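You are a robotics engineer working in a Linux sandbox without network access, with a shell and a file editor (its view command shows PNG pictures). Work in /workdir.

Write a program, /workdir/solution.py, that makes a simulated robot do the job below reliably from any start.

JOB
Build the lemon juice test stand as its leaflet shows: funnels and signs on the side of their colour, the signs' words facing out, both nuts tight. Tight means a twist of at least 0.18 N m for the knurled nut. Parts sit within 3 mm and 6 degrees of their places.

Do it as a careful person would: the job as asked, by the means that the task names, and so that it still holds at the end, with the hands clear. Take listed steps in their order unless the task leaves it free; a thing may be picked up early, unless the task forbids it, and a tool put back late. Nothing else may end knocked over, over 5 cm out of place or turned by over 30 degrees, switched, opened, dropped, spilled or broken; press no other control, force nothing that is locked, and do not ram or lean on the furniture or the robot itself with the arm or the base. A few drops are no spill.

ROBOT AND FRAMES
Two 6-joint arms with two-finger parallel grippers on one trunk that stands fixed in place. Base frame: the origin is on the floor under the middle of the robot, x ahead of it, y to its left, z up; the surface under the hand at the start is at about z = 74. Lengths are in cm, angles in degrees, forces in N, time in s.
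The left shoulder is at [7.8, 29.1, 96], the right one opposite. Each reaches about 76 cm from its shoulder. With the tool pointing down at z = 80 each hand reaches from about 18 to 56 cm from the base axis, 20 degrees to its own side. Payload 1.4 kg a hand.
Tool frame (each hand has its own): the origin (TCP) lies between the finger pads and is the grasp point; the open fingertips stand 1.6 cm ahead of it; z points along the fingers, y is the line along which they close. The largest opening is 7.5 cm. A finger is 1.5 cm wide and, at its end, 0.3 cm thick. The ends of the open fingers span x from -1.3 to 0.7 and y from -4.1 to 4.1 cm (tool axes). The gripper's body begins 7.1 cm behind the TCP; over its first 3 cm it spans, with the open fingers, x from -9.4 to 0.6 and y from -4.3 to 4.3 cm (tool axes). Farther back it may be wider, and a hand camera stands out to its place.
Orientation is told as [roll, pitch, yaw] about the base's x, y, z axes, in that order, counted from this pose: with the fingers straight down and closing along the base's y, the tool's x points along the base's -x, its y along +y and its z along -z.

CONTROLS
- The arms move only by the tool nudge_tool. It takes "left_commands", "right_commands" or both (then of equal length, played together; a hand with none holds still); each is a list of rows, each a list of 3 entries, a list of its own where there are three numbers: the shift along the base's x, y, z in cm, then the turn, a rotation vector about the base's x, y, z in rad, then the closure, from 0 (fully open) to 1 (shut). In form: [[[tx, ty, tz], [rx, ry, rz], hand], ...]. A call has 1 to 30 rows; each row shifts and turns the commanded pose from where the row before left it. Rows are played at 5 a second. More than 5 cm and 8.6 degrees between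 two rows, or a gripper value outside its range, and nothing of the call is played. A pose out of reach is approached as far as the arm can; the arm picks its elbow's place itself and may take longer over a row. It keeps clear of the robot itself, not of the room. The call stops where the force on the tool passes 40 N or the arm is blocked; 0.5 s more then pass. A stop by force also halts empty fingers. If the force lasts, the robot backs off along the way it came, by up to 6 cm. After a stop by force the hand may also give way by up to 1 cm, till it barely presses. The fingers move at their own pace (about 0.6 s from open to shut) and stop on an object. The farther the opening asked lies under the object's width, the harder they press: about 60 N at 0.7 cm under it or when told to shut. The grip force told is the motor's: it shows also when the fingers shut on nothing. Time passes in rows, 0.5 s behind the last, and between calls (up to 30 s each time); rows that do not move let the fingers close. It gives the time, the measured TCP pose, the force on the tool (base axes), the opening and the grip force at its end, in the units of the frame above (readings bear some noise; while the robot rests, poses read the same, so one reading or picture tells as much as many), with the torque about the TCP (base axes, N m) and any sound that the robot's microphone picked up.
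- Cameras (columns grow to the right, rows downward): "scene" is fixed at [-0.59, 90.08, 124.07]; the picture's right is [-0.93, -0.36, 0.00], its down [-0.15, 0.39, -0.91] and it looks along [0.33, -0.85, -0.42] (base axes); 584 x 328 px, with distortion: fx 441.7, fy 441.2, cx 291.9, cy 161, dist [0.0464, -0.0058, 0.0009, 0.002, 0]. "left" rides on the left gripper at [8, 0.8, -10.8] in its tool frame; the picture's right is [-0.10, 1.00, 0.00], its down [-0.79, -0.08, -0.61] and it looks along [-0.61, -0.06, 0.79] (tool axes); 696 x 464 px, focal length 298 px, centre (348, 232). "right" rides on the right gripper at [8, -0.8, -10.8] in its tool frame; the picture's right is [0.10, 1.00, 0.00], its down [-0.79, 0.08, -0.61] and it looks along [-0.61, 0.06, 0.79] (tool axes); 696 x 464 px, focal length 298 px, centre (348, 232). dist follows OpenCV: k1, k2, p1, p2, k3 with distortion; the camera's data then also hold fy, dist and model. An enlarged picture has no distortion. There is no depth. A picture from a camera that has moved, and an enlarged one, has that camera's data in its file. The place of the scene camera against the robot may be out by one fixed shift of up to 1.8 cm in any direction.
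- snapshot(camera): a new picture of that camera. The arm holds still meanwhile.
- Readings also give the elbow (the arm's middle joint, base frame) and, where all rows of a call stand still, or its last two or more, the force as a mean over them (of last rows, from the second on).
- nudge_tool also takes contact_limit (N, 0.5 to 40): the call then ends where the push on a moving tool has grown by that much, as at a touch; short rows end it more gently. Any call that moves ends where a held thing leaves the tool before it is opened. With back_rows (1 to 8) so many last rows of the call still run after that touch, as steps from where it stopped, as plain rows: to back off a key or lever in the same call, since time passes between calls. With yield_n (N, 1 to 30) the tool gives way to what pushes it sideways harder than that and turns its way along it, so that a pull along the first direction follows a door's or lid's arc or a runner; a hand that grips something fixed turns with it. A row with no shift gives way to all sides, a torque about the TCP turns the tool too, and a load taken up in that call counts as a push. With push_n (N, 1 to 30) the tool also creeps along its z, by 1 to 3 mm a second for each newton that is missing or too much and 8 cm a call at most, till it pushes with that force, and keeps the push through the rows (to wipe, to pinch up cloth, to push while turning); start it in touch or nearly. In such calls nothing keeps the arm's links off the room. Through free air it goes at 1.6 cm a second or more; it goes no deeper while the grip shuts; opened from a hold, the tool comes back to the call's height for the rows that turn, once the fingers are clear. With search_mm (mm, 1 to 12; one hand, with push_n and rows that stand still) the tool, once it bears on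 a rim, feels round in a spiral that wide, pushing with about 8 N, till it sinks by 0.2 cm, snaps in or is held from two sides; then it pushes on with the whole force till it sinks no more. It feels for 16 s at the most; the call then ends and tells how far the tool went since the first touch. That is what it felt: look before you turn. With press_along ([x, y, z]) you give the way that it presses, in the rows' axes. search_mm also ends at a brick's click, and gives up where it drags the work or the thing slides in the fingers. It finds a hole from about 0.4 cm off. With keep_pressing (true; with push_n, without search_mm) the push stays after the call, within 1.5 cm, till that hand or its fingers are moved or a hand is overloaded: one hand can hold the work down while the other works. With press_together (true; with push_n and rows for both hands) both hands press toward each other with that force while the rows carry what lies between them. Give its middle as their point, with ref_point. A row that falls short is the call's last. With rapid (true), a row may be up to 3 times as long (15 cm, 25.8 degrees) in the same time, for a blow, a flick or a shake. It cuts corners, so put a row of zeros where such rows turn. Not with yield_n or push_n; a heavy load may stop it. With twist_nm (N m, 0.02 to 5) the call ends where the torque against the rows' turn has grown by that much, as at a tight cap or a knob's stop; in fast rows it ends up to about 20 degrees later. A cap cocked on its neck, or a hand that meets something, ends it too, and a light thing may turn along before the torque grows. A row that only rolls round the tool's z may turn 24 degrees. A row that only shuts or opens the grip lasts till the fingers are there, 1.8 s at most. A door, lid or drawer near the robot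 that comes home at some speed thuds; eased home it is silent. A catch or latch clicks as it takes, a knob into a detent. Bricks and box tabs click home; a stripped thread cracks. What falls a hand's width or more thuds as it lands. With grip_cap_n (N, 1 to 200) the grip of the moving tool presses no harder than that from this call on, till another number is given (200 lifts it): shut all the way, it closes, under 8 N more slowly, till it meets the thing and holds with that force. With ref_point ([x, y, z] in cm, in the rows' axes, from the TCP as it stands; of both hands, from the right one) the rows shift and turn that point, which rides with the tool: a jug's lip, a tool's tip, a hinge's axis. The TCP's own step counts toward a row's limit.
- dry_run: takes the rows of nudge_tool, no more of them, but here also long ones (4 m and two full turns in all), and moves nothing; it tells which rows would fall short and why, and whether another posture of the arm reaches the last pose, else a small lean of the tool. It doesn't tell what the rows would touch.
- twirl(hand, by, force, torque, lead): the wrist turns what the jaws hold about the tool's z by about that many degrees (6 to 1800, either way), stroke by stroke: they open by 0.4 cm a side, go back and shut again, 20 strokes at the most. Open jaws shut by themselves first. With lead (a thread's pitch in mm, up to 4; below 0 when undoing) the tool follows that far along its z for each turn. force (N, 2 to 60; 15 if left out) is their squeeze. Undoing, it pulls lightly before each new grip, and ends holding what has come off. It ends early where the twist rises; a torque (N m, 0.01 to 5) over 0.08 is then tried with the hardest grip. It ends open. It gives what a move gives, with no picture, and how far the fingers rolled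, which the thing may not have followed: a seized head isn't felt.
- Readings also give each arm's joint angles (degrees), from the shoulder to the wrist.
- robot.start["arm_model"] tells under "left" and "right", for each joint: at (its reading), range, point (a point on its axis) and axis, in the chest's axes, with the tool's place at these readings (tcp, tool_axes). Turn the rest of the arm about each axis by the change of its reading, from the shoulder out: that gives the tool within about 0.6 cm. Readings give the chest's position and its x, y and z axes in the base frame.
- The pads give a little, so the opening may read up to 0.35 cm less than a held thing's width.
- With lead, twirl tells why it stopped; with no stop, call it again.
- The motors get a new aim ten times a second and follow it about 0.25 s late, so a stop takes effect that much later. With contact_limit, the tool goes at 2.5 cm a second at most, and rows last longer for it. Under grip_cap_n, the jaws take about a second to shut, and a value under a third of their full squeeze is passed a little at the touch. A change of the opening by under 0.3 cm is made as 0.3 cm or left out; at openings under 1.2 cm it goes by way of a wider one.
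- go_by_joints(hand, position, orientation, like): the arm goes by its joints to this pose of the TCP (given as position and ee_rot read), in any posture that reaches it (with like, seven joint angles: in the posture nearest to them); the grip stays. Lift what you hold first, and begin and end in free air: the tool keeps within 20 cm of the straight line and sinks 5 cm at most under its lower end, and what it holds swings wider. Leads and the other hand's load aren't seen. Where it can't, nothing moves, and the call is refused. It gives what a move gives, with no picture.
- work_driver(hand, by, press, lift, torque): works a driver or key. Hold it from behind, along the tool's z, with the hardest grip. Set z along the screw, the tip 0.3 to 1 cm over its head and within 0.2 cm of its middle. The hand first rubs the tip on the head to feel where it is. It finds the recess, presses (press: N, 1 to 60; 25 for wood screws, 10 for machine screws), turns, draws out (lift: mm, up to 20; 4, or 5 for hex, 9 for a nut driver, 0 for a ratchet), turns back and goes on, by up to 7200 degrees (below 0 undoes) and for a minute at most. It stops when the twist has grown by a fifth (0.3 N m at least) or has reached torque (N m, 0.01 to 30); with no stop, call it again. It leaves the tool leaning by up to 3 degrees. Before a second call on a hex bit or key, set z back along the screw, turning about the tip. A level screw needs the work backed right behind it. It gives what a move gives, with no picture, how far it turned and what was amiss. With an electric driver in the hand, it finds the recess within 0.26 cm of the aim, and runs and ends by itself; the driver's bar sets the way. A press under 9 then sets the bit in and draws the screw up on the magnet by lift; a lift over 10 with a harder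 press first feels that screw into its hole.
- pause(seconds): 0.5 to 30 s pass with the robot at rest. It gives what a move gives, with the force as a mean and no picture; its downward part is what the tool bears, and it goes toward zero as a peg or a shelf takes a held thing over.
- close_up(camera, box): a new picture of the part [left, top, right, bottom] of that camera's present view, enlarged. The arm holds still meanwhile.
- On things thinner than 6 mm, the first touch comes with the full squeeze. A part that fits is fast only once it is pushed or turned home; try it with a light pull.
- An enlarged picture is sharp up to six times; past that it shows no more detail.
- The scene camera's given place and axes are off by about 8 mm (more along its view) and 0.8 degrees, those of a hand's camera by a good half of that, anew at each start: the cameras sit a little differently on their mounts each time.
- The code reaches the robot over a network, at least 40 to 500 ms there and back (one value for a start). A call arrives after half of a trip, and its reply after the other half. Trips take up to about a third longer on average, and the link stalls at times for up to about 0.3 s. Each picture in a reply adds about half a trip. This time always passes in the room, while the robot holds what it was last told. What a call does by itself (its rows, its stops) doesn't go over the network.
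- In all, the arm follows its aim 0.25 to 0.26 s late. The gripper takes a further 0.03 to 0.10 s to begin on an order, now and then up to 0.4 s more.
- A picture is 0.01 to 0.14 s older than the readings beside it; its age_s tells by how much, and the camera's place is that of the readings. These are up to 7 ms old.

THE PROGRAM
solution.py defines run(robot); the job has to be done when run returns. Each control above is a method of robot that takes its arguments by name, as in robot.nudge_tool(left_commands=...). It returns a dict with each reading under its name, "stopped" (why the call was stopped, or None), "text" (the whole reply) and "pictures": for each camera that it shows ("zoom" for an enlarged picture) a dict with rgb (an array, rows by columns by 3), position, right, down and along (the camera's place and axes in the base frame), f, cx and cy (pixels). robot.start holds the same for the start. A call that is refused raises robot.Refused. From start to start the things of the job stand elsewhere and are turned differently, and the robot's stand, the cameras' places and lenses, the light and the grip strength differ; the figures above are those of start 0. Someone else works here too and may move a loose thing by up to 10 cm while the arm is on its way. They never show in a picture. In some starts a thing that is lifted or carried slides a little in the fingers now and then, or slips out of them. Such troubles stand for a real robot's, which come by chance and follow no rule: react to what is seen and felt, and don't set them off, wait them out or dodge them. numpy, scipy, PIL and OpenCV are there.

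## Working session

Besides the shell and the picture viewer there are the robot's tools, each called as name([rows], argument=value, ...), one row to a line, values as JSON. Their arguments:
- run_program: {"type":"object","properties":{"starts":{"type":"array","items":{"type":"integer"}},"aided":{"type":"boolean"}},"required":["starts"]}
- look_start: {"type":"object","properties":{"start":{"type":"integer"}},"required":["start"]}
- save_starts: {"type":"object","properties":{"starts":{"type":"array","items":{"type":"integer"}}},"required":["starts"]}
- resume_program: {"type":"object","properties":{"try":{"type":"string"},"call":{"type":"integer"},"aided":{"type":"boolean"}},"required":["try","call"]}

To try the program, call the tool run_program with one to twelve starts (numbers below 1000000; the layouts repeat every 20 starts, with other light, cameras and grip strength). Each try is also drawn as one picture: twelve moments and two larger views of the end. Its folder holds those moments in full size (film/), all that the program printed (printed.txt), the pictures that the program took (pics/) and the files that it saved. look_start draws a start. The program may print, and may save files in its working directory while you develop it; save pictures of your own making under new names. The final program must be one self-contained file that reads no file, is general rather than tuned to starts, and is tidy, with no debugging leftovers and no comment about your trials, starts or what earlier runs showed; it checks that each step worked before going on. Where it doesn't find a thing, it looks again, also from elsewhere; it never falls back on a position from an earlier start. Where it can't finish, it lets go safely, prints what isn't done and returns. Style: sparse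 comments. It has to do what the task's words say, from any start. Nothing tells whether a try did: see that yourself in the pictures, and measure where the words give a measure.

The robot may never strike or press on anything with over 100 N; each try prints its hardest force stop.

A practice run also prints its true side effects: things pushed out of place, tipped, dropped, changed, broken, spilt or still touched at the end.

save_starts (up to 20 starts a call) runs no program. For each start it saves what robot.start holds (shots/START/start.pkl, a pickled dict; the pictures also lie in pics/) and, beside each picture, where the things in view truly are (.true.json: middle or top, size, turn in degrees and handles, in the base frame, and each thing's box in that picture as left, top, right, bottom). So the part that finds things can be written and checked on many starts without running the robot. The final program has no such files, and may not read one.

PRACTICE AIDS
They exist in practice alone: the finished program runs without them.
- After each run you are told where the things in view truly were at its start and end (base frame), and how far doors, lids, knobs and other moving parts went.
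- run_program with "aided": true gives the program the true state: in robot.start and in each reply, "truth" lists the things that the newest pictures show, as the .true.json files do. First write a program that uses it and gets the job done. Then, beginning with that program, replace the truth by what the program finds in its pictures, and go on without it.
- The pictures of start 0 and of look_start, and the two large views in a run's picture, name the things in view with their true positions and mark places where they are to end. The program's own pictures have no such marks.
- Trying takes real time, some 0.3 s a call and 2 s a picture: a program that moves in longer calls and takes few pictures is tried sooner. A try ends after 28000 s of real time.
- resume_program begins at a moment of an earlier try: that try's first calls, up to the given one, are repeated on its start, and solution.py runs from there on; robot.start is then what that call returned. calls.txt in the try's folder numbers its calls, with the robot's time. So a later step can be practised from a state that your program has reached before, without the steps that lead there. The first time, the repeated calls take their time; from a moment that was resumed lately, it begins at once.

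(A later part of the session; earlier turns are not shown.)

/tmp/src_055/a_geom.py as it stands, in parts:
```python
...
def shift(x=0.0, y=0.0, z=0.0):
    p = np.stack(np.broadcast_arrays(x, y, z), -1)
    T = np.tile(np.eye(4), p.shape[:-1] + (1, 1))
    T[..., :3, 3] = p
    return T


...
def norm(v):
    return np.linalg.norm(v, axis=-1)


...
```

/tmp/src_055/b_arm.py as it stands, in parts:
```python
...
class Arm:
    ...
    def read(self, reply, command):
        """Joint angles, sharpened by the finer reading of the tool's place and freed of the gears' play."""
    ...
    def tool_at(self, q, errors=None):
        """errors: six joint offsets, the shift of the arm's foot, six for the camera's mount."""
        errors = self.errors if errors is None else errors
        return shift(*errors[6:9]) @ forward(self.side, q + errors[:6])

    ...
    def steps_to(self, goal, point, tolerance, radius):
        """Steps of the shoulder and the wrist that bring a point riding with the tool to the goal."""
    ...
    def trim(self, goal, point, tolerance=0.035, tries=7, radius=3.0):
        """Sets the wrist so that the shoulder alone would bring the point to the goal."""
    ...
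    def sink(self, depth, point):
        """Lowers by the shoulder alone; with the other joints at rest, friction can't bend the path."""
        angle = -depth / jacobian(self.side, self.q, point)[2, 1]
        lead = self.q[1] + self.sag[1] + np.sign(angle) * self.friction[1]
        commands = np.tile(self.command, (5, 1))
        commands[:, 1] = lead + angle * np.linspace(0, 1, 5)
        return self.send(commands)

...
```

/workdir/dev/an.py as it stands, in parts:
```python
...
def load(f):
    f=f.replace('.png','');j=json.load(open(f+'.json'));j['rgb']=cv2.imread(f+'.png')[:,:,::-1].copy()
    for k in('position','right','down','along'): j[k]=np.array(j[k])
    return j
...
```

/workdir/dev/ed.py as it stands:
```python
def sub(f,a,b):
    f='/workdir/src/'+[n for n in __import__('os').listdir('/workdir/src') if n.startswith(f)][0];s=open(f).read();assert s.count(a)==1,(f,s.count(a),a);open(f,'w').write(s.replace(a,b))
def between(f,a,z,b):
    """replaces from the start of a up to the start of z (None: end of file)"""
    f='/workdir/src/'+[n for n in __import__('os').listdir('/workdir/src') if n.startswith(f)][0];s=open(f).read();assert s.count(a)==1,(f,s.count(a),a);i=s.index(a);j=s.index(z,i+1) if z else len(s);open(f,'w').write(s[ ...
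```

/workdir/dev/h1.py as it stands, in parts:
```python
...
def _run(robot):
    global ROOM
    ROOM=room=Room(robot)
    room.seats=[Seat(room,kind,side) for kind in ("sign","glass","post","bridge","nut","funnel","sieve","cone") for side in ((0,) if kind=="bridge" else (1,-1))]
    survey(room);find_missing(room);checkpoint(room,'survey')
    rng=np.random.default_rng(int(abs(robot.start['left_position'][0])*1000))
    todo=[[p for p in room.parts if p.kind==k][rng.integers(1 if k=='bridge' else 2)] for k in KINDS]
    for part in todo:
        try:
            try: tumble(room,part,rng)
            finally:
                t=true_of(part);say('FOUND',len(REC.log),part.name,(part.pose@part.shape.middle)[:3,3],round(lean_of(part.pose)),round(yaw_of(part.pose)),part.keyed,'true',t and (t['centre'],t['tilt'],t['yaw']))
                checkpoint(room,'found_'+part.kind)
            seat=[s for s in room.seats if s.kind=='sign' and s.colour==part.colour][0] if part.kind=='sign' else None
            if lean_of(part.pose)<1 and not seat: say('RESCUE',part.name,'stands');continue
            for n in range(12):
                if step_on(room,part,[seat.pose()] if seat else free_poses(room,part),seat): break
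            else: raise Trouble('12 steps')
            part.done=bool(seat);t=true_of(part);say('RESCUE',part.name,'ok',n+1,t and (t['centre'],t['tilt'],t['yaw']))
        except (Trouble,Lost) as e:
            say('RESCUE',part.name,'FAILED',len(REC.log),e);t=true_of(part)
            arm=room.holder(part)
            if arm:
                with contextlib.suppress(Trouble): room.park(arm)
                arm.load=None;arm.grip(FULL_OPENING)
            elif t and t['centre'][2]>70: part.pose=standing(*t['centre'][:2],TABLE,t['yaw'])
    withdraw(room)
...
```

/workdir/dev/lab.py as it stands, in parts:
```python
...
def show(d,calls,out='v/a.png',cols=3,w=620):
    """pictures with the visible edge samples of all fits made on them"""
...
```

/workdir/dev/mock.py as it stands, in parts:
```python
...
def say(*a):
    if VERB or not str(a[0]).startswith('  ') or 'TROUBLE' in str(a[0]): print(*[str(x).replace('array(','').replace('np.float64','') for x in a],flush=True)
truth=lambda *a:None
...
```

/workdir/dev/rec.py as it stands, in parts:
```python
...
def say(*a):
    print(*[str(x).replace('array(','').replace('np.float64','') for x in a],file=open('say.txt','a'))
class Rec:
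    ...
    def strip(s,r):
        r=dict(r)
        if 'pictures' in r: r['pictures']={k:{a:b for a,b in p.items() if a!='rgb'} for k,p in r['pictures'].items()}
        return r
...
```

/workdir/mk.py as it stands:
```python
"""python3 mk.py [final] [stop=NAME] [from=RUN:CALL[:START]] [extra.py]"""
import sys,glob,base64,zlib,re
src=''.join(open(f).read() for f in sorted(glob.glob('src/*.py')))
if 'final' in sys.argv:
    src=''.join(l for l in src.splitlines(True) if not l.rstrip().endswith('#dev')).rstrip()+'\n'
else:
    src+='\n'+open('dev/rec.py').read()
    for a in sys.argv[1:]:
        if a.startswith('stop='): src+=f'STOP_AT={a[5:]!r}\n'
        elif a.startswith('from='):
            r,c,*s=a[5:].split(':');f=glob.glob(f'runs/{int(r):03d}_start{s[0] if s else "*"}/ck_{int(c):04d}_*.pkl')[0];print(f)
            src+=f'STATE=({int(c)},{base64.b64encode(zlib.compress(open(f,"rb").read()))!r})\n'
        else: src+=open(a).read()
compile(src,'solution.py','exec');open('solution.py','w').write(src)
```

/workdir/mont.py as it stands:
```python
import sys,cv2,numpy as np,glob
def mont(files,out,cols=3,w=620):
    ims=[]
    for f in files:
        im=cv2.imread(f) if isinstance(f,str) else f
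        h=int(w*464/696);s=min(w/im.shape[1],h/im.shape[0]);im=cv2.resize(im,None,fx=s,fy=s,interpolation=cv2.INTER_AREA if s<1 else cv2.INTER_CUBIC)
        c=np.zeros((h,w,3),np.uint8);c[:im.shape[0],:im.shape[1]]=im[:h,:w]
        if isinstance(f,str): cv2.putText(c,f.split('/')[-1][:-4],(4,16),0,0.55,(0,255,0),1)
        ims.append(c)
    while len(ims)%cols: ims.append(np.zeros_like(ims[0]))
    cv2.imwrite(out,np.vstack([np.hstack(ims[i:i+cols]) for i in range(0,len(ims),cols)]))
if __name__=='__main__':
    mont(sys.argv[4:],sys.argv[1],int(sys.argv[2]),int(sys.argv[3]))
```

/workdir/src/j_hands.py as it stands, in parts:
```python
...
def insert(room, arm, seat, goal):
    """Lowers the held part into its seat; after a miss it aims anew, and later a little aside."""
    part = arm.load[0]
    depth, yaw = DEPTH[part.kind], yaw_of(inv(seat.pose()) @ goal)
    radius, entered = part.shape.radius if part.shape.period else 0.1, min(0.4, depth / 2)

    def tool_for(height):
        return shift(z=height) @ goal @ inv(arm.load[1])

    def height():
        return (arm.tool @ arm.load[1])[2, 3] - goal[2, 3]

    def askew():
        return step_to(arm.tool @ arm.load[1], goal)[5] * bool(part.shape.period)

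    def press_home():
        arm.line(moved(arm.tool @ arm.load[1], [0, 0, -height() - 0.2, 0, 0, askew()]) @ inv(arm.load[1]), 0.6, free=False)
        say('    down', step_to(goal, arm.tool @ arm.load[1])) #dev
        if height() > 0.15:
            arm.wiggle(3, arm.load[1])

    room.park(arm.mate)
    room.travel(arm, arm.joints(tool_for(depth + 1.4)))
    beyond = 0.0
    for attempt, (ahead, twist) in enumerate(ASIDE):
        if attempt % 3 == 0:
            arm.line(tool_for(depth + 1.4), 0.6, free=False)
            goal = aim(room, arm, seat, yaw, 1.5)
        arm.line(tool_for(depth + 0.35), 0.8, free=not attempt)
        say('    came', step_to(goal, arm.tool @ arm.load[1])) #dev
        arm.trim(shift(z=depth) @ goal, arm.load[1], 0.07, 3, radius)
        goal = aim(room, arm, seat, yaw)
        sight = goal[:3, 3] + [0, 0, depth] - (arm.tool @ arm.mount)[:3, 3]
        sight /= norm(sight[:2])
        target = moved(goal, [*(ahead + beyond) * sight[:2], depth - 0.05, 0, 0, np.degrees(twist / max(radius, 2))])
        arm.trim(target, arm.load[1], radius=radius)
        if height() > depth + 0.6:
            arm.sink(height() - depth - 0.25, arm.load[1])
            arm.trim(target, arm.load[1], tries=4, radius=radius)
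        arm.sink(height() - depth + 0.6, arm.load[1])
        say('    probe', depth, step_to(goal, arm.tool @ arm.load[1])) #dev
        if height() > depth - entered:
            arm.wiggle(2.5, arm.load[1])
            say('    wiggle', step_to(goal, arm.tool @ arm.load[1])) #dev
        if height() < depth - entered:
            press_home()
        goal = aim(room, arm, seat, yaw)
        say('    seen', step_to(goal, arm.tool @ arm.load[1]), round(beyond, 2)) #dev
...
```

```bash
cd /workdir && awk '/^662.4/{p=1} p' runs/056_start177/say.txt | grep -v -e '^ *trim' -e '^ *like' -e '^ *see ' -e held -e base | cut -c1-190 | head -75; ls runs/056_start177/p3[1-9]?.png runs/056_start177/p4??.png | sed 's/.*\/p//;s/.png//' | tr '\n' ' '
```

```text
662.4 374 bridge [('seat', 'left', 33, [53.45, -1.16]))]
    came [-0.31  0.62  2.3   0.44  0.82  0.32]
    probe 2.2 [ 0.24  0.23  2.39 -0.83 -1.37  0.32]
    wiggle [ 0.85  0.29  2.3  -0.61 -2.88  0.61]
    seen [ 0.27  0.27  2.18 -0.56 -4.27  0.89] 0.0
    TRUE [('funnel bridge', [53.5, -1.5, 89.2], 85.0, 3)]
    came [-0.08  0.27  2.09  0.03  0.05  0.02]
    probe 2.2 [0.57 0.71 2.24 0.   1.2  0.9 ]
    wiggle [ 1.03  0.65  2.26 -0.08 -0.02  0.9 ]
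    seen [ 0.96  0.46  2.1   0.36 -0.19  0.94] 0.04
    TRUE [('funnel bridge', [53.7, -0.9, 89.2], 86.0, 0)]
    came [-0.37  0.48  2.28  0.33  0.67  0.08]
    probe 2.2 [ 0.57  0.54  2.29 -0.94 -2.69  0.87]
    wiggle [ 0.91  0.64  2.3  -0.9  -3.58  1.36]
    seen [ 0.5   0.7   2.21 -1.07 -4.31  1.43] 0.13
    TRUE [('funnel bridge', [53.8, -1.2, 89.2], 86.0, 3)]
    came [-0.23  0.51  2.31  0.31  0.81  0.33]
    probe 2.2 [ 0.27  0.48  2.24  0.02 -0.76  0.73]
    wiggle [ 0.95  0.36  2.29 -0.24 -2.54  1.07]
    seen [ 0.94  0.36  2.29 -0.24 -2.6   1.05] -0.01
    TRUE [('funnel bridge', [53.6, -1.3, 89.2], 86.0, 3)]
    came [0.06 0.26 2.22 0.11 0.12 0.22]
    probe 2.2 [ 0.15  0.4   2.31  0.31 -0.27  0.6 ]
    wiggle [ 0.63  0.3   2.36  0.12 -1.5   0.82]
    seen [ 0.33  0.24  2.26  0.24 -2.31  0.76] -0.14
    TRUE [('funnel bridge', [53.3, -1.4, 89.2], 86.0, 2)]
    came [ 0.05  0.29  2.17  0.44 -0.13  0.2 ]
    probe 2.2 [ 0.47  0.72  2.23 -0.02  0.    1.46]
    wiggle [ 1.12  0.61  2.27 -0.28 -1.51  1.75]
    seen [ 0.73  0.46  2.15 -0.1  -2.73  1.74] -0.09
    TRUE [('funnel bridge', [53.8, -1.1, 89.2], 87.0, 1)]
    came [-0.33  0.48  2.35  0.48  0.99  0.48]
    probe 2.2 [ 0.16  0.16  2.27 -0.36 -1.18 -0.2 ]
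    wiggle [ 0.39  0.09  2.28 -0.42 -1.76 -0.13]
    seen [ 0.39  0.1   2.28 -0.43 -1.84 -0.19] 0.07
    TRUE [('funnel bridge', [53.2, -1.6, 89.2], 85.0, 1)]
    came [-0.12  0.04  2.22 -0.26  0.25  0.32]
    probe 2.2 [ 0.33 -0.24  2.02 -0.52  0.44 -0.08]
    wiggle [ 0.55 -0.91  1.66 -2.51  0.23  0.36]
    down [ 0.51 -0.98  1.42 -3.47 -0.71  0.26]
    seen [ 0.71 -1.14  1.31 -4.29 -1.29  1.08] -0.12
    TRUE [('funnel bridge', [53.3, -2.8, 88.3], 86.0, 5)]
    came [-0.08  0.18  2.06 -0.2   0.52  0.36]
    probe 2.2 [-0.24 -0.04  2.04 -0.61  1.38 -0.1 ]
    wiggle [-0.19 -0.68  1.69 -2.36  1.51  0.12]
    down [ 0.12 -0.95  1.36 -3.84 -0.16  0.13]
    seen [ 0.38 -1.09  1.29 -4.53 -0.77  0.82] -0.12
    TRUE [('funnel bridge', [52.9, -2.7, 88.2], 86.0, 5)]
    TROUBLE the bridge does not go in
    CHECK red funnel False 0.72 0.65 153 53
    CHECK blue sign True 0.97 0.96 69 41
    CHECK post True 0.78 0.67 77 42
    CHECK post True 0.74 0.67 74 45
    CHECK nut False 0.86 0.82 94 51
    CHECK glass True 0.56 0.51 136 41
    CHECK glass True 0.6 0.51 132 41
921.2 588 bridge [('seat', 'left', 31, [53.34, -1.28]))]
    came [-0.11  0.23  2.4   0.36  0.23  0.02]
    probe 2.2 [-0.05  0.09  1.25  0.22  0.46 -0.03]
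    down [-0.27  0.3   0.06  0.03  0.66  0.14]
    seen [-0.2   0.17 -0.03  0.11  0.89 -0.09] 0.0
    TRUE [('funnel bridge', [52.4, -1.5, 87.1], 85.0, 1)]
    result [  0.03  -0.09  -0.09   0.27   1.34 179.81] True
    TRUE [('funnel bridge', [52.6, -1.5, 87.0], 85.0, 0)]
CK 611 bridge0 954.8 693 134
954.8 612 nut [('pick', 'left', 7, [41.6 , 17.37])), ('table', 'left', 7, [35.,  0.])), ('pick', 'right', 14, [35.,  0.])), ('seat', 'right', 14, [ 52.33, -13.73]))]
    came [ 0.27 -0.26  0.09 -0.36 -0.63 -0.1 ]
    width 2.37
978.6 621 nut [('table', 'left', 8, [35.,  0.])), ('pick', 'right', 14, [35.,  0.])), ('seat', 'right', 14, [ 52.33, -13.73]))]
    set [-0.06  0.37  0.23  0.43  0.4   0.3 ]
992.1 629 nut [('pick', 'right', 14, [35.13,  0.46])), ('seat', 'right', 14, [ 52.33, -13.73]))]
    came [ 0.04 -0.02  0.09  0.3   0.09 -0.3 ]
    width 2.37
1011.1 639 nut [('seat', 'right', 14, [ 52.33, -13.73]))]
    came [-0.25  0.11  0.53 -0.09  0.51  0.15]
315 317 330 333 335 337 339 341 343 345 354 356 358 364 366 371 373 376 377 378 384 385 386 397 398 399 406 407 408 419 420 421 428 429 430 441 442 443 446 447 448 454 455 456 467 468 469 476 477 478 489 490 491 498 499 
```

```bash
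cd /workdir && awk '/^662.4/{p=1} p' runs/056_start177/say.txt | grep -v -e '^ *like' -e '^ *see ' -e TRUE | cut -c1-150 | head -44; python3 - <<'E'
exec(open('/workdir/dev/lab.py').read())
show('runs/056_start177',[376,384,385,386,397,406],cols=3)
L=pickle.load(open('runs/056_start177/log.pkl','rb'))
for c in range(374,400):
    n,kw,r=L[c]
    print(c,n,r.get('left_contact_force'),r.get('left_joint angles'),[(t['name'][:6],t['centre'],t['yaw'],t.get('tilt')) for t in r.get('truth') or [] if 'post' in t['name'] or 'bridge' in t['name']] if n=='snapshot' else '')
E
```

```text
662.4 374 bridge [('seat', 'left', 33, [53.45, -1.16]))]
    held bridge 0.81 0.66 299 [-0.04 -0.    0.03 -0.03  0.02 -0.03] 
    base slab 0.74 0.55 218 [-0.07 -0.3  -0.03 -0.18 -0.24 -0.33]
    came [-0.31  0.62  2.3   0.44  0.82  0.32]
     trim 2 [-0.1  -0.35 -0.04  0.39  0.02 -0.09]
    held bridge 0.8 0.69 305 [-0.    0.   -0.    0.   -0.08 -0.  ] 
    base slab 0.71 0.45 200 [ 0.15  0.1  -0.05  0.12  0.22 -0.05]
     trim 6 [-0.16 -0.14 -0.23  1.1   1.21 -0.23]
    probe 2.2 [ 0.24  0.23  2.39 -0.83 -1.37  0.32]
    wiggle [ 0.85  0.29  2.3  -0.61 -2.88  0.61]
    held bridge 0.79 0.67 325 [ 0.01  0.   -0.01 -0.04 -0.07 -0.02] 
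    base slab 0.49 0.26 192 [ 0.28  0.01  0.16 -0.04  1.32 -0.22]
    seen [ 0.27  0.27  2.18 -0.56 -4.27  0.89] 0.0
    came [-0.08  0.27  2.09  0.03  0.05  0.02]
     trim 2 [-0.01 -0.41  0.12  0.04  0.29 -0.2 ]
    held bridge 0.79 0.67 314 [-0.01  0.    0.01  0.02 -0.06  0.03] 
    base slab 0.65 0.35 205 [-0.43 -0.03 -0.13 -0.1  -1.34  0.28]
     trim 6 [-0.43 -0.7  -0.09  0.14 -1.34 -0.9 ]
    probe 2.2 [0.57 0.71 2.24 0.   1.2  0.9 ]
    wiggle [ 1.03  0.65  2.26 -0.08 -0.02  0.9 ]
    held bridge 0.8 0.69 322 [-0.    0.    0.    0.01 -0.11  0.03] 
    base slab 0.51 0.33 200 [ 0.06  0.09  0.16 -0.45  0.06 -0.07]
    seen [ 0.96  0.46  2.1   0.36 -0.19  0.94] 0.04
    came [-0.37  0.48  2.28  0.33  0.67  0.08]
     trim 2 [-0.14 -0.24  0.03  0.24  0.53 -0.13]
    held bridge 0.8 0.68 306 [-0.01  0.    0.01 -0.   -0.03 -0.01] 
    base slab 0.61 0.26 204 [ 0.15 -0.14 -0.16  0.86  0.34 -0.53]
     trim 6 [-0.26 -0.52 -0.18  1.3   2.55 -0.7 ]
    probe 2.2 [ 0.57  0.54  2.29 -0.94 -2.69  0.87]
    wiggle [ 0.91  0.64  2.3  -0.9  -3.58  1.36]
    held bridge 0.79 0.65 326 [ 0.01  0.   -0.01 -0.   -0.09  0.03] 
    base slab 0.52 0.27 190 [ 0.25 -0.02  0.1   0.19  0.64 -0.09]
    seen [ 0.5   0.7   2.21 -1.07 -4.31  1.43] 0.13
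    held bridge 0.8 0.63 293 [-0.02 -0.    0.02 -0.   -0.03 -0.01] 
    base slab 0.78 0.52 210 [-0.39  0.   -0.11 -0.76 -1.12  0.56]
    came [-0.23  0.51  2.31  0.31  0.81  0.33]
     trim 2 [-0.19 -0.14 -0.23  0.98  0.24 -0.13]
    held bridge 0.8 0.69 310 [ 0.    0.    0.   -0.01 -0.09 -0.03] 
    base slab 0.6 0.09 203 [ 0.05  0.06 -0.05  0.09  0.04  0.2 ]
     trim 6 [-0.21 -0.39 -0.14  0.44  0.49 -0.5 ]
    probe 2.2 [ 0.27  0.48  2.24  0.02 -0.76  0.73]
    wiggle [ 0.95  0.36  2.29 -0.24 -2.54  1.07]
    held bridge 0.79 0.67 324 [ 0.01  0.   -0.    0.01 -0.06  0.02] 
    base slab 0.38 0.1 191 [ 0.09  0.    0.07  0.02 -0.29  0.12]
374 nudge_tool [-8.5, 5.7, -3.3] [35.4, 53.0, 0.0, 45.3, 55.9, 104.6, 29.7] 
375 nudge_tool [-9.5, 6.8, -2.8] [35.7, 53.0, 0.0, 45.3, 56.0, 104.0, 28.9] 
376 snapshot None None [('funnel', [52.4, -0.9, 89.7], 85.0, 2), ('square', [53.8, 10.9, 81.6], -94.0, 0), ('square', [51.7, -14.1, 81.6], 176.0, 0)]
377 close_up None None 
378 close_up None None 
379 nudge_tool [8.9, -6.3, 0.1] [35.9, 51.3, 0.0, 49.2, 52.7, 104.2, 29.1] 
380 nudge_tool [7.4, -5.4, 2.1] [35.8, 51.4, 0.0, 49.4, 52.4, 104.3, 29.0] 
381 nudge_tool [7.6, -5.5, 1.7] [35.7, 51.3, 0.0, 50.0, 50.8, 103.8, 28.8] 
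382 nudge_tool [5.7, -3.2, 1.8] [35.8, 51.2, 0.0, 50.0, 50.9, 103.8, 28.9] 
383 nudge_tool [7.0, -5.0, 2.6] [35.8, 51.2, 0.0, 50.0, 50.8, 103.8, 28.9] 
384 snapshot None None [('funnel', [52.7, -1.4, 89.3], 85.0, 0), ('square', [53.9, 10.8, 81.6], -94.0, 1), ('square', [51.7, -14.1, 81.6], 175.0, 0)]
385 close_up None None 
386 close_up None None 
387 nudge_tool [8.8, -7.2, 3.6] [35.8, 50.8, 0.0, 51.1, 50.2, 104.2, 28.9] 
388 nudge_tool [2.4, -1.5, 0.4] [35.7, 50.8, 0.0, 51.0, 49.0, 104.1, 28.9] 
389 nudge_tool [0.7, -0.2, -0.4] [35.7, 50.8, 0.0, 51.0, 49.2, 104.0, 28.7] 
390 nudge_tool [3.0, -1.4, 0.5] [35.7, 50.8, 0.0, 51.0, 49.2, 103.9, 28.8] 
391 nudge_tool [2.2, -1.6, 1.4] [35.8, 50.8, 0.0, 51.0, 49.2, 103.9, 28.8] 
392 nudge_tool [2.7, -1.2, 0.4] [35.8, 50.8, 0.0, 51.1, 49.2, 103.9, 28.8] 
393 nudge_tool [-0.6, -0.9, 0.6] [35.8, 50.8, 0.0, 51.0, 49.2, 103.9, 28.8] 
394 nudge_tool [0.3, 0.0, 0.4] [35.7, 50.8, 0.0, 51.0, 49.2, 103.9, 28.9] 
395 nudge_tool [-0.8, 0.3, 3.1] [35.7, 51.0, 0.0, 51.1, 49.2, 104.2, 28.8] 
396 nudge_tool [3.4, -1.9, 8.7] [35.7, 50.9, 0.0, 52.0, 47.4, 105.2, 28.5] 
397 snapshot None None [('funnel', [53.5, -1.5, 89.2], 85.0, 3), ('square', [54.2, 10.8, 81.6], -95.0, 4), ('square', [52.0, -14.1, 81.6], 175.0, 3)]
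398 close_up None None 
399 close_up None None 
```

View /workdir/v/a.png

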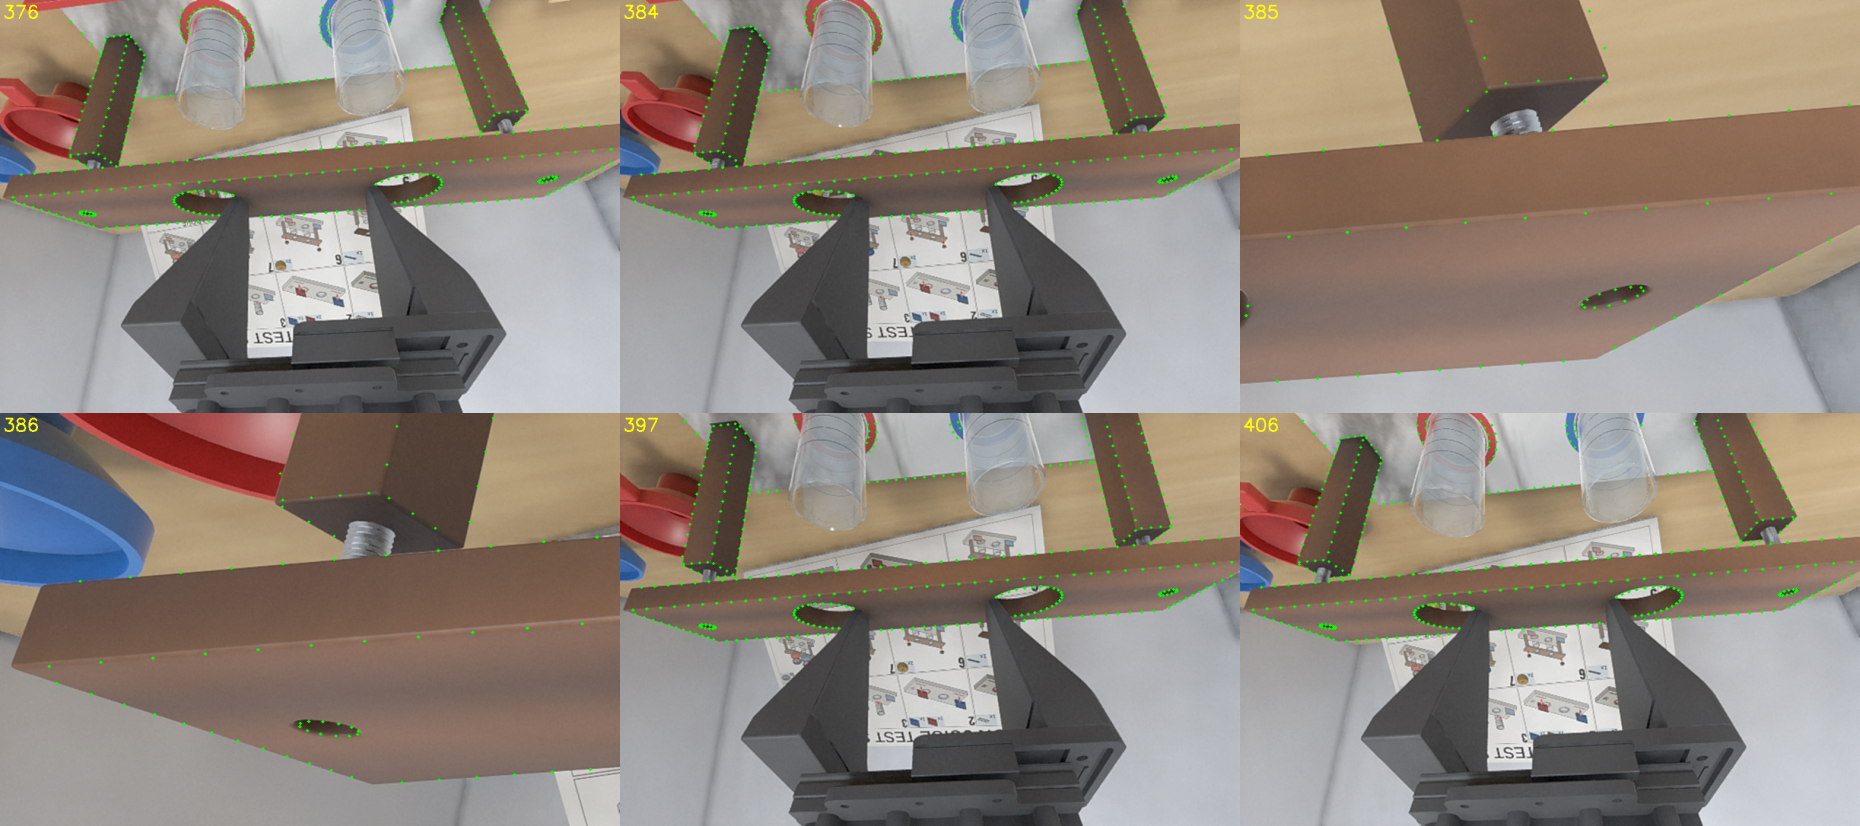

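```bash
cd /workdir && cat > dev/q6.py <<'E'
import re,glob,sys,numpy as np,collections
np.set_printoptions(precision=2,suppress=True,linewidth=200)
R=collections.defaultdict(list)
vec=lambda l:np.array(re.findall(r'\[(.*?)\]',l)[0].split(),float)
for f in sum([sorted(glob.glob(f'runs/{int(a):03d}_start*/say.txt')) for a in sys.argv[1:]],[]):
    L=open(f).read().split('\n');kind=None;trims=[];came=None;n=0
    for l in L:
        if re.match(r'\d',l) and "[(" in l: kind=l.split(' [(')[0].split()[-1];n=0
        s=l.strip()
        if s.startswith('came'): came=vec(l);trims=[]
        if s.startswith('trim'): trims.append((int(s.split()[1]),vec(l)))
        if s.startswith('probe'): depth=float(s.split()[1]);pr=vec(l)
        if s.startswith('seen'):
            z=vec(l)[2];ok=z<(0.8 if kind=='post' else min(.3,depth/2.5));R[kind].append((n,ok,came[2]-depth,-trims[0][1][2],-trims[-1][1][2],trims[-1][0],np.hypot(*trims[-1][1][:2]),np.hypot(*came[3:5]),f[5:17]));n+=1
for k,v in R.items():
    a=np.array([x[:-1] for x in v],float);first=a[a[:,0]==0]
    low=np.minimum(first[:,2],first[:,3])<(0.2 if k=='bridge' else .08)
    print(k,len(first),'first ok',first[:,1].mean().round(2),'probes',len(a),'max',a[:,0].max()+1,'low',low.sum(),'ok|low',first[low,1].mean().round(2) if low.any() else None,'ok|high',first[~low,1].mean().round(2),'came',np.percentile(first[:,2],[5,50,95]))
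for k in ('bridge','nut','post','funnel','cone','sieve','sign','glass'):
    print(k,[(x[-1][:3]+x[-1][9:],x[0],round(x[2],2),round(x[3],2),round(x[4],2),x[5]) for x in R[k] if not x[1] and x[0]<1][:14])
E
python3 dev/q6.py 49 50 52 55 56 | sed 's/np.float64//g'
```

```text
sign 104 first ok 0.88 probes 120 max 4.0 low 13 ok|low 1.0 ok|high 0.86 came [0.01 0.3  0.54]
glass 104 first ok 0.97 probes 107 max 2.0 low 35 ok|low 0.91 ok|high 1.0 came [-0.06  0.12  0.45]
post 104 first ok 0.97 probes 110 max 5.0 low 24 ok|low 1.0 ok|high 0.96 came [-0.06  0.29  0.64]
bridge 51 first ok 0.88 probes 68 max 9.0 low 37 ok|low 0.84 ok|high 1.0 came [-0.04  0.13  0.4 ]
nut 102 first ok 0.93 probes 109 max 2.0 low 16 ok|low 0.88 ok|high 0.94 came [0.04 0.26 0.51]
funnel 102 first ok 0.96 probes 107 max 3.0 low 22 ok|low 0.95 ok|high 0.96 came [0.01 0.26 0.58]
sieve 101 first ok 1.0 probes 101 max 1.0 low 18 ok|low 1.0 ok|high 1.0 came [0.02 0.24 0.53]
cone 98 first ok 1.0 probes 98 max 1.0 low 3 ok|low 1.0 ok|high 1.0 came [0.16 0.4  0.74]
bridge [('049123', 0, (0.13), (0.12), (0.15), 5), ('049128', 0, (0.1), (0.04), (0.08), 6), ('055165', 0, (0.11), (0.19), (0.18), 5), ('055171', 0, (-0.03), (0.03), (0.09), 6), ('056177', 0, (0.1), (0.04), (0.23), 6), ('056183', 0, (0.06), (0.14), (0.05), 6)]
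nut [('049128', 0, (0.0), (0.05), (0.03), 1), ('050137', 0, (0.16), (0.15), (0.2), 0), ('052159', 0, (0.23), (0.13), (0.25), 3), ('052163', 0, (0.26), (0.35), (0.37), 0), ('055171', 0, (0.04), (0.05), (0.04), 6), ('056177', 0, (0.25), (0.26), (0.4), 4), ('056179', 0, (0.33), (0.24), (0.38), 3)]
post [('049125', 0, (0.2), (0.61), (0.0), 0), ('055170', 0, (0.22), (0.6), (0.24), 3), ('055170', 0, (0.44), (0.44), (0.46), 1)]
funnel [('049127', 0, (0.19), (0.02), (0.03), 4), ('049129', 0, (0.4), (0.5), (0.6), 3), ('055164', 0, (0.26), (0.36), (0.46), 6), ('055170', 0, (0.28), (0.42), (0.52), 6)]
cone []
sieve []
sign [('049124', 0, (0.73), (0.54), (0.61), 6), ('050133', 0, (0.51), (0.66), (0.56), 3), ('050134', 0, (0.41), (0.44), (0.52), 1), ('050136', 0, (0.39), (0.42), (0.48), 1), ('050145', 0, (0.66), (0.7), (0.42), 3), ('050153', 0, (0.35), (1.11), (0.27), 1), ('052156', 0, (0.26), (0.28), (0.37), 6), ('052158', 0, (0.29), (0.34), (0.44), 2), ('052159', 0, (0.49), (0.54), (0.42), 1), ('052160', 0, (0.24), (0.32), (0.36), 1), ('055172', 0, (0.28), (0.25), (0.65), 4), ('055175', 0, (0.21), (0.21), (0.36), 5), ('056180', 0, (0.28), (0.35), (0.36), 1)]
glass [('050133', 0, (-0.04), (-0.08), (0.06), 3), ('050133', 0, (0.12), (-0.08), (-0.3), 4), ('055171', 0, (-0.06), (0.08), (0.02), 2)]
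```

```bash
cd /workdir && python3 - <<'E'
import pickle
L=pickle.load(open('runs/056_start177/log.pkl','rb'))
for c in range(314,336):
    n,kw,r=L[c]
    print(c,n,r.get('left_position'),r.get('left_contact_force'),r.get('left_grip_width'),[(t['centre'],t['yaw'],t.get('tilt')) for t in r.get('truth') or [] if 'bridge' in t['name']] if n in('snapshot','close_up') else '')
exec(open('/workdir/dev/ed.py').read())
sub('j_','''    radius, entered = part.shape.radius if part.shape.period else 0.1, min(0.4, depth / 2)
''','''    radius, entered = part.shape.radius if part.shape.period else 0.1, min(0.4, depth / 2)
    clear = 0.3 if part.kind == "bridge" else 0.1
''')
sub('j_','''    def press_home():''','''    def line_up(target, *limits):
        """Trims the wrist, after lifting the part if it would brush its seat on the way."""
        step = arm.steps_to(target, arm.load[1], 0.07, radius) * [0, 0, 0, 1, 1, 1]
        above = min(height(), (arm.tool_at(arm.q + step) @ arm.load[1])[2, 3] - goal[2, 3]) - depth
        if above < clear:
            arm.sink(above - clear - 0.15, arm.load[1])
            say('    lifted', round(above, 2), round(height() - depth, 2)) #dev
        arm.trim(target, arm.load[1], *limits, radius=radius)

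    def press_home():''')
sub('j_','''tool_for(depth + 0.35), 0.8''','''tool_for(depth + clear + 0.3), 0.8''')
sub('j_','''        arm.trim(shift(z=depth) @ goal, arm.load[1], 0.07, 3, radius)
''','''        line_up(shift(z=depth) @ goal, 0.07, 3)
''')
sub('j_','''        arm.trim(target, arm.load[1], radius=radius)
        if height() > depth + 0.6:
            arm.sink(height() - depth - 0.25, arm.load[1])
            arm.trim(target, arm.load[1], tries=4, radius=radius)
''','''        line_up(target)
        if height() > depth + clear + 0.5:
            arm.sink(height() - depth - clear - 0.2, arm.load[1])
            line_up(target, 0.035, 4)
''')
E
python3 mk.py
```

```text
314 nudge_tool [33.73, 23.33, 80.03] [0.6, -1.2, -3.2] 7.5 
315 close_up None None None [([34.6, 22.3, 74.6], 62.0, 0)]
316 nudge_tool [32.01, 24.11, 79.0] [3.6, -1.7, -2.7] 7.5 
317 snapshot None None None [([34.6, 22.3, 74.6], 62.0, 0)]
318 nudge_tool [34.72, 22.66, 76.37] [-6.0, 3.8, 10.4] 7.5 
319 nudge_tool [34.77, 22.73, 76.38] [0.4, 0.3, 1.2] 7.5 
320 nudge_tool [34.71, 22.67, 76.41] [-0.5, -0.7, -2.3] 7.5 
321 nudge_tool [34.69, 22.68, 76.41] [-0.6, -0.2, -1.3] 7.5 
322 nudge_tool [34.69, 22.67, 76.41] [0.0, -1.8, -1.5] 7.5 
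323 nudge_tool [34.66, 22.69, 76.41] [1.2, -0.5, -1.2] 7.5 
324 nudge_tool [34.6, 22.68, 76.3] [-4.7, 3.4, 13.6] 7.47 
325 nudge_tool [34.59, 22.59, 76.28] [-5.2, 2.5, 14.0] 7.5 
326 nudge_tool [35.52, 22.77, 76.35] [-2.0, 1.1, 6.7] 0.0 
327 nudge_tool [35.31, 22.39, 76.28] [-1.8, -0.6, 4.0] 7.5 
328 nudge_tool [33.33, 23.96, 79.6] [3.9, -2.2, -3.1] 7.5 
329 nudge_tool [31.81, 24.13, 78.92] [4.1, 0.7, -3.0] 7.5 
330 snapshot None None None [([35.0, 19.7, 74.6], 66.0, 0)]
331 nudge_tool [29.9, 25.58, 82.26] [3.6, -2.3, -2.1] 7.5 
332 nudge_tool [30.81, 33.7, 98.63] [-4.1, -2.2, -2.7] 7.5 
333 snapshot None None None [([35.0, 19.7, 74.6], 66.0, 0)]
334 nudge_tool [27.19, 20.63, 97.59] [5.4, 0.0, 2.1] 7.5 
335 snapshot None None None [([35.0, 19.7, 74.6], 66.0, 0)]
```

```bash
cd /workdir && python3 - <<'E'
import re,glob,numpy as np
vec=lambda l:np.array(re.findall(r'\[(.*?)\]',l)[0].split(),float)
R=[]
for f in sum([sorted(glob.glob(f'runs/{a:03d}_start*/say.txt')) for a in (49,50,52,55,56)],[]):
    last=None
    for l in open(f):
        if re.match(r'\d',l) and "[(" in l: kind=l.split(' [(')[0].split()[-1];how=l.split("('")[1][:3]
        s=l.strip()
        if s.startswith(('trim','sank','came')): last=vec(l)
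        if s.startswith('width') and how=='pic': R.append((round(float(np.linalg.norm(last[:3])),2),kind,s,f[5:17],last[:3].tolist()))
R.sort(reverse=True);print(len(R));[print(r) for r in R[:14]]
E
```

```text
962
(1.18, 'bridge', 'width 0.0', '056_start177', [-0.82, 0.15, -0.83])
(0.98, 'bridge', 'width 6.9', '056_start180', [0.83, -0.48, 0.22])
(0.92, 'bridge', 'width 6.54', '052_start160', [-0.32, 0.32, -0.8])
(0.9, 'bridge', 'width 0.0', '050_start134', [0.27, 0.07, -0.86])
(0.77, 'post', 'width 1.75', '050_start145', [0.21, -0.09, 0.74])
(0.73, 'bridge', 'width 6.54', '056_start176', [-0.4, 0.32, -0.52])
(0.51, 'glass', 'width 4.3', '055_start172', [-0.1, 0.03, -0.5])
(0.47, 'post', 'width 1.76', '056_start183', [-0.1, -0.06, -0.46])
(0.46, 'nut', 'width 2.49', '050_start153', [-0.11, -0.17, -0.41])
(0.44, 'bridge', 'width 6.83', '052_start158', [0.33, -0.27, 0.12])
(0.43, 'glass', 'width 4.28', '052_start159', [-0.13, -0.07, 0.4])
(0.42, 'sign', 'width 5.53', '050_start145', [-0.17, -0.01, -0.38])
(0.41, 'post', 'width 1.73', '049_start125', [0.09, -0.11, 0.38])
(0.41, 'glass', 'width 4.24', '052_start157', [-0.12, -0.1, -0.38])
```

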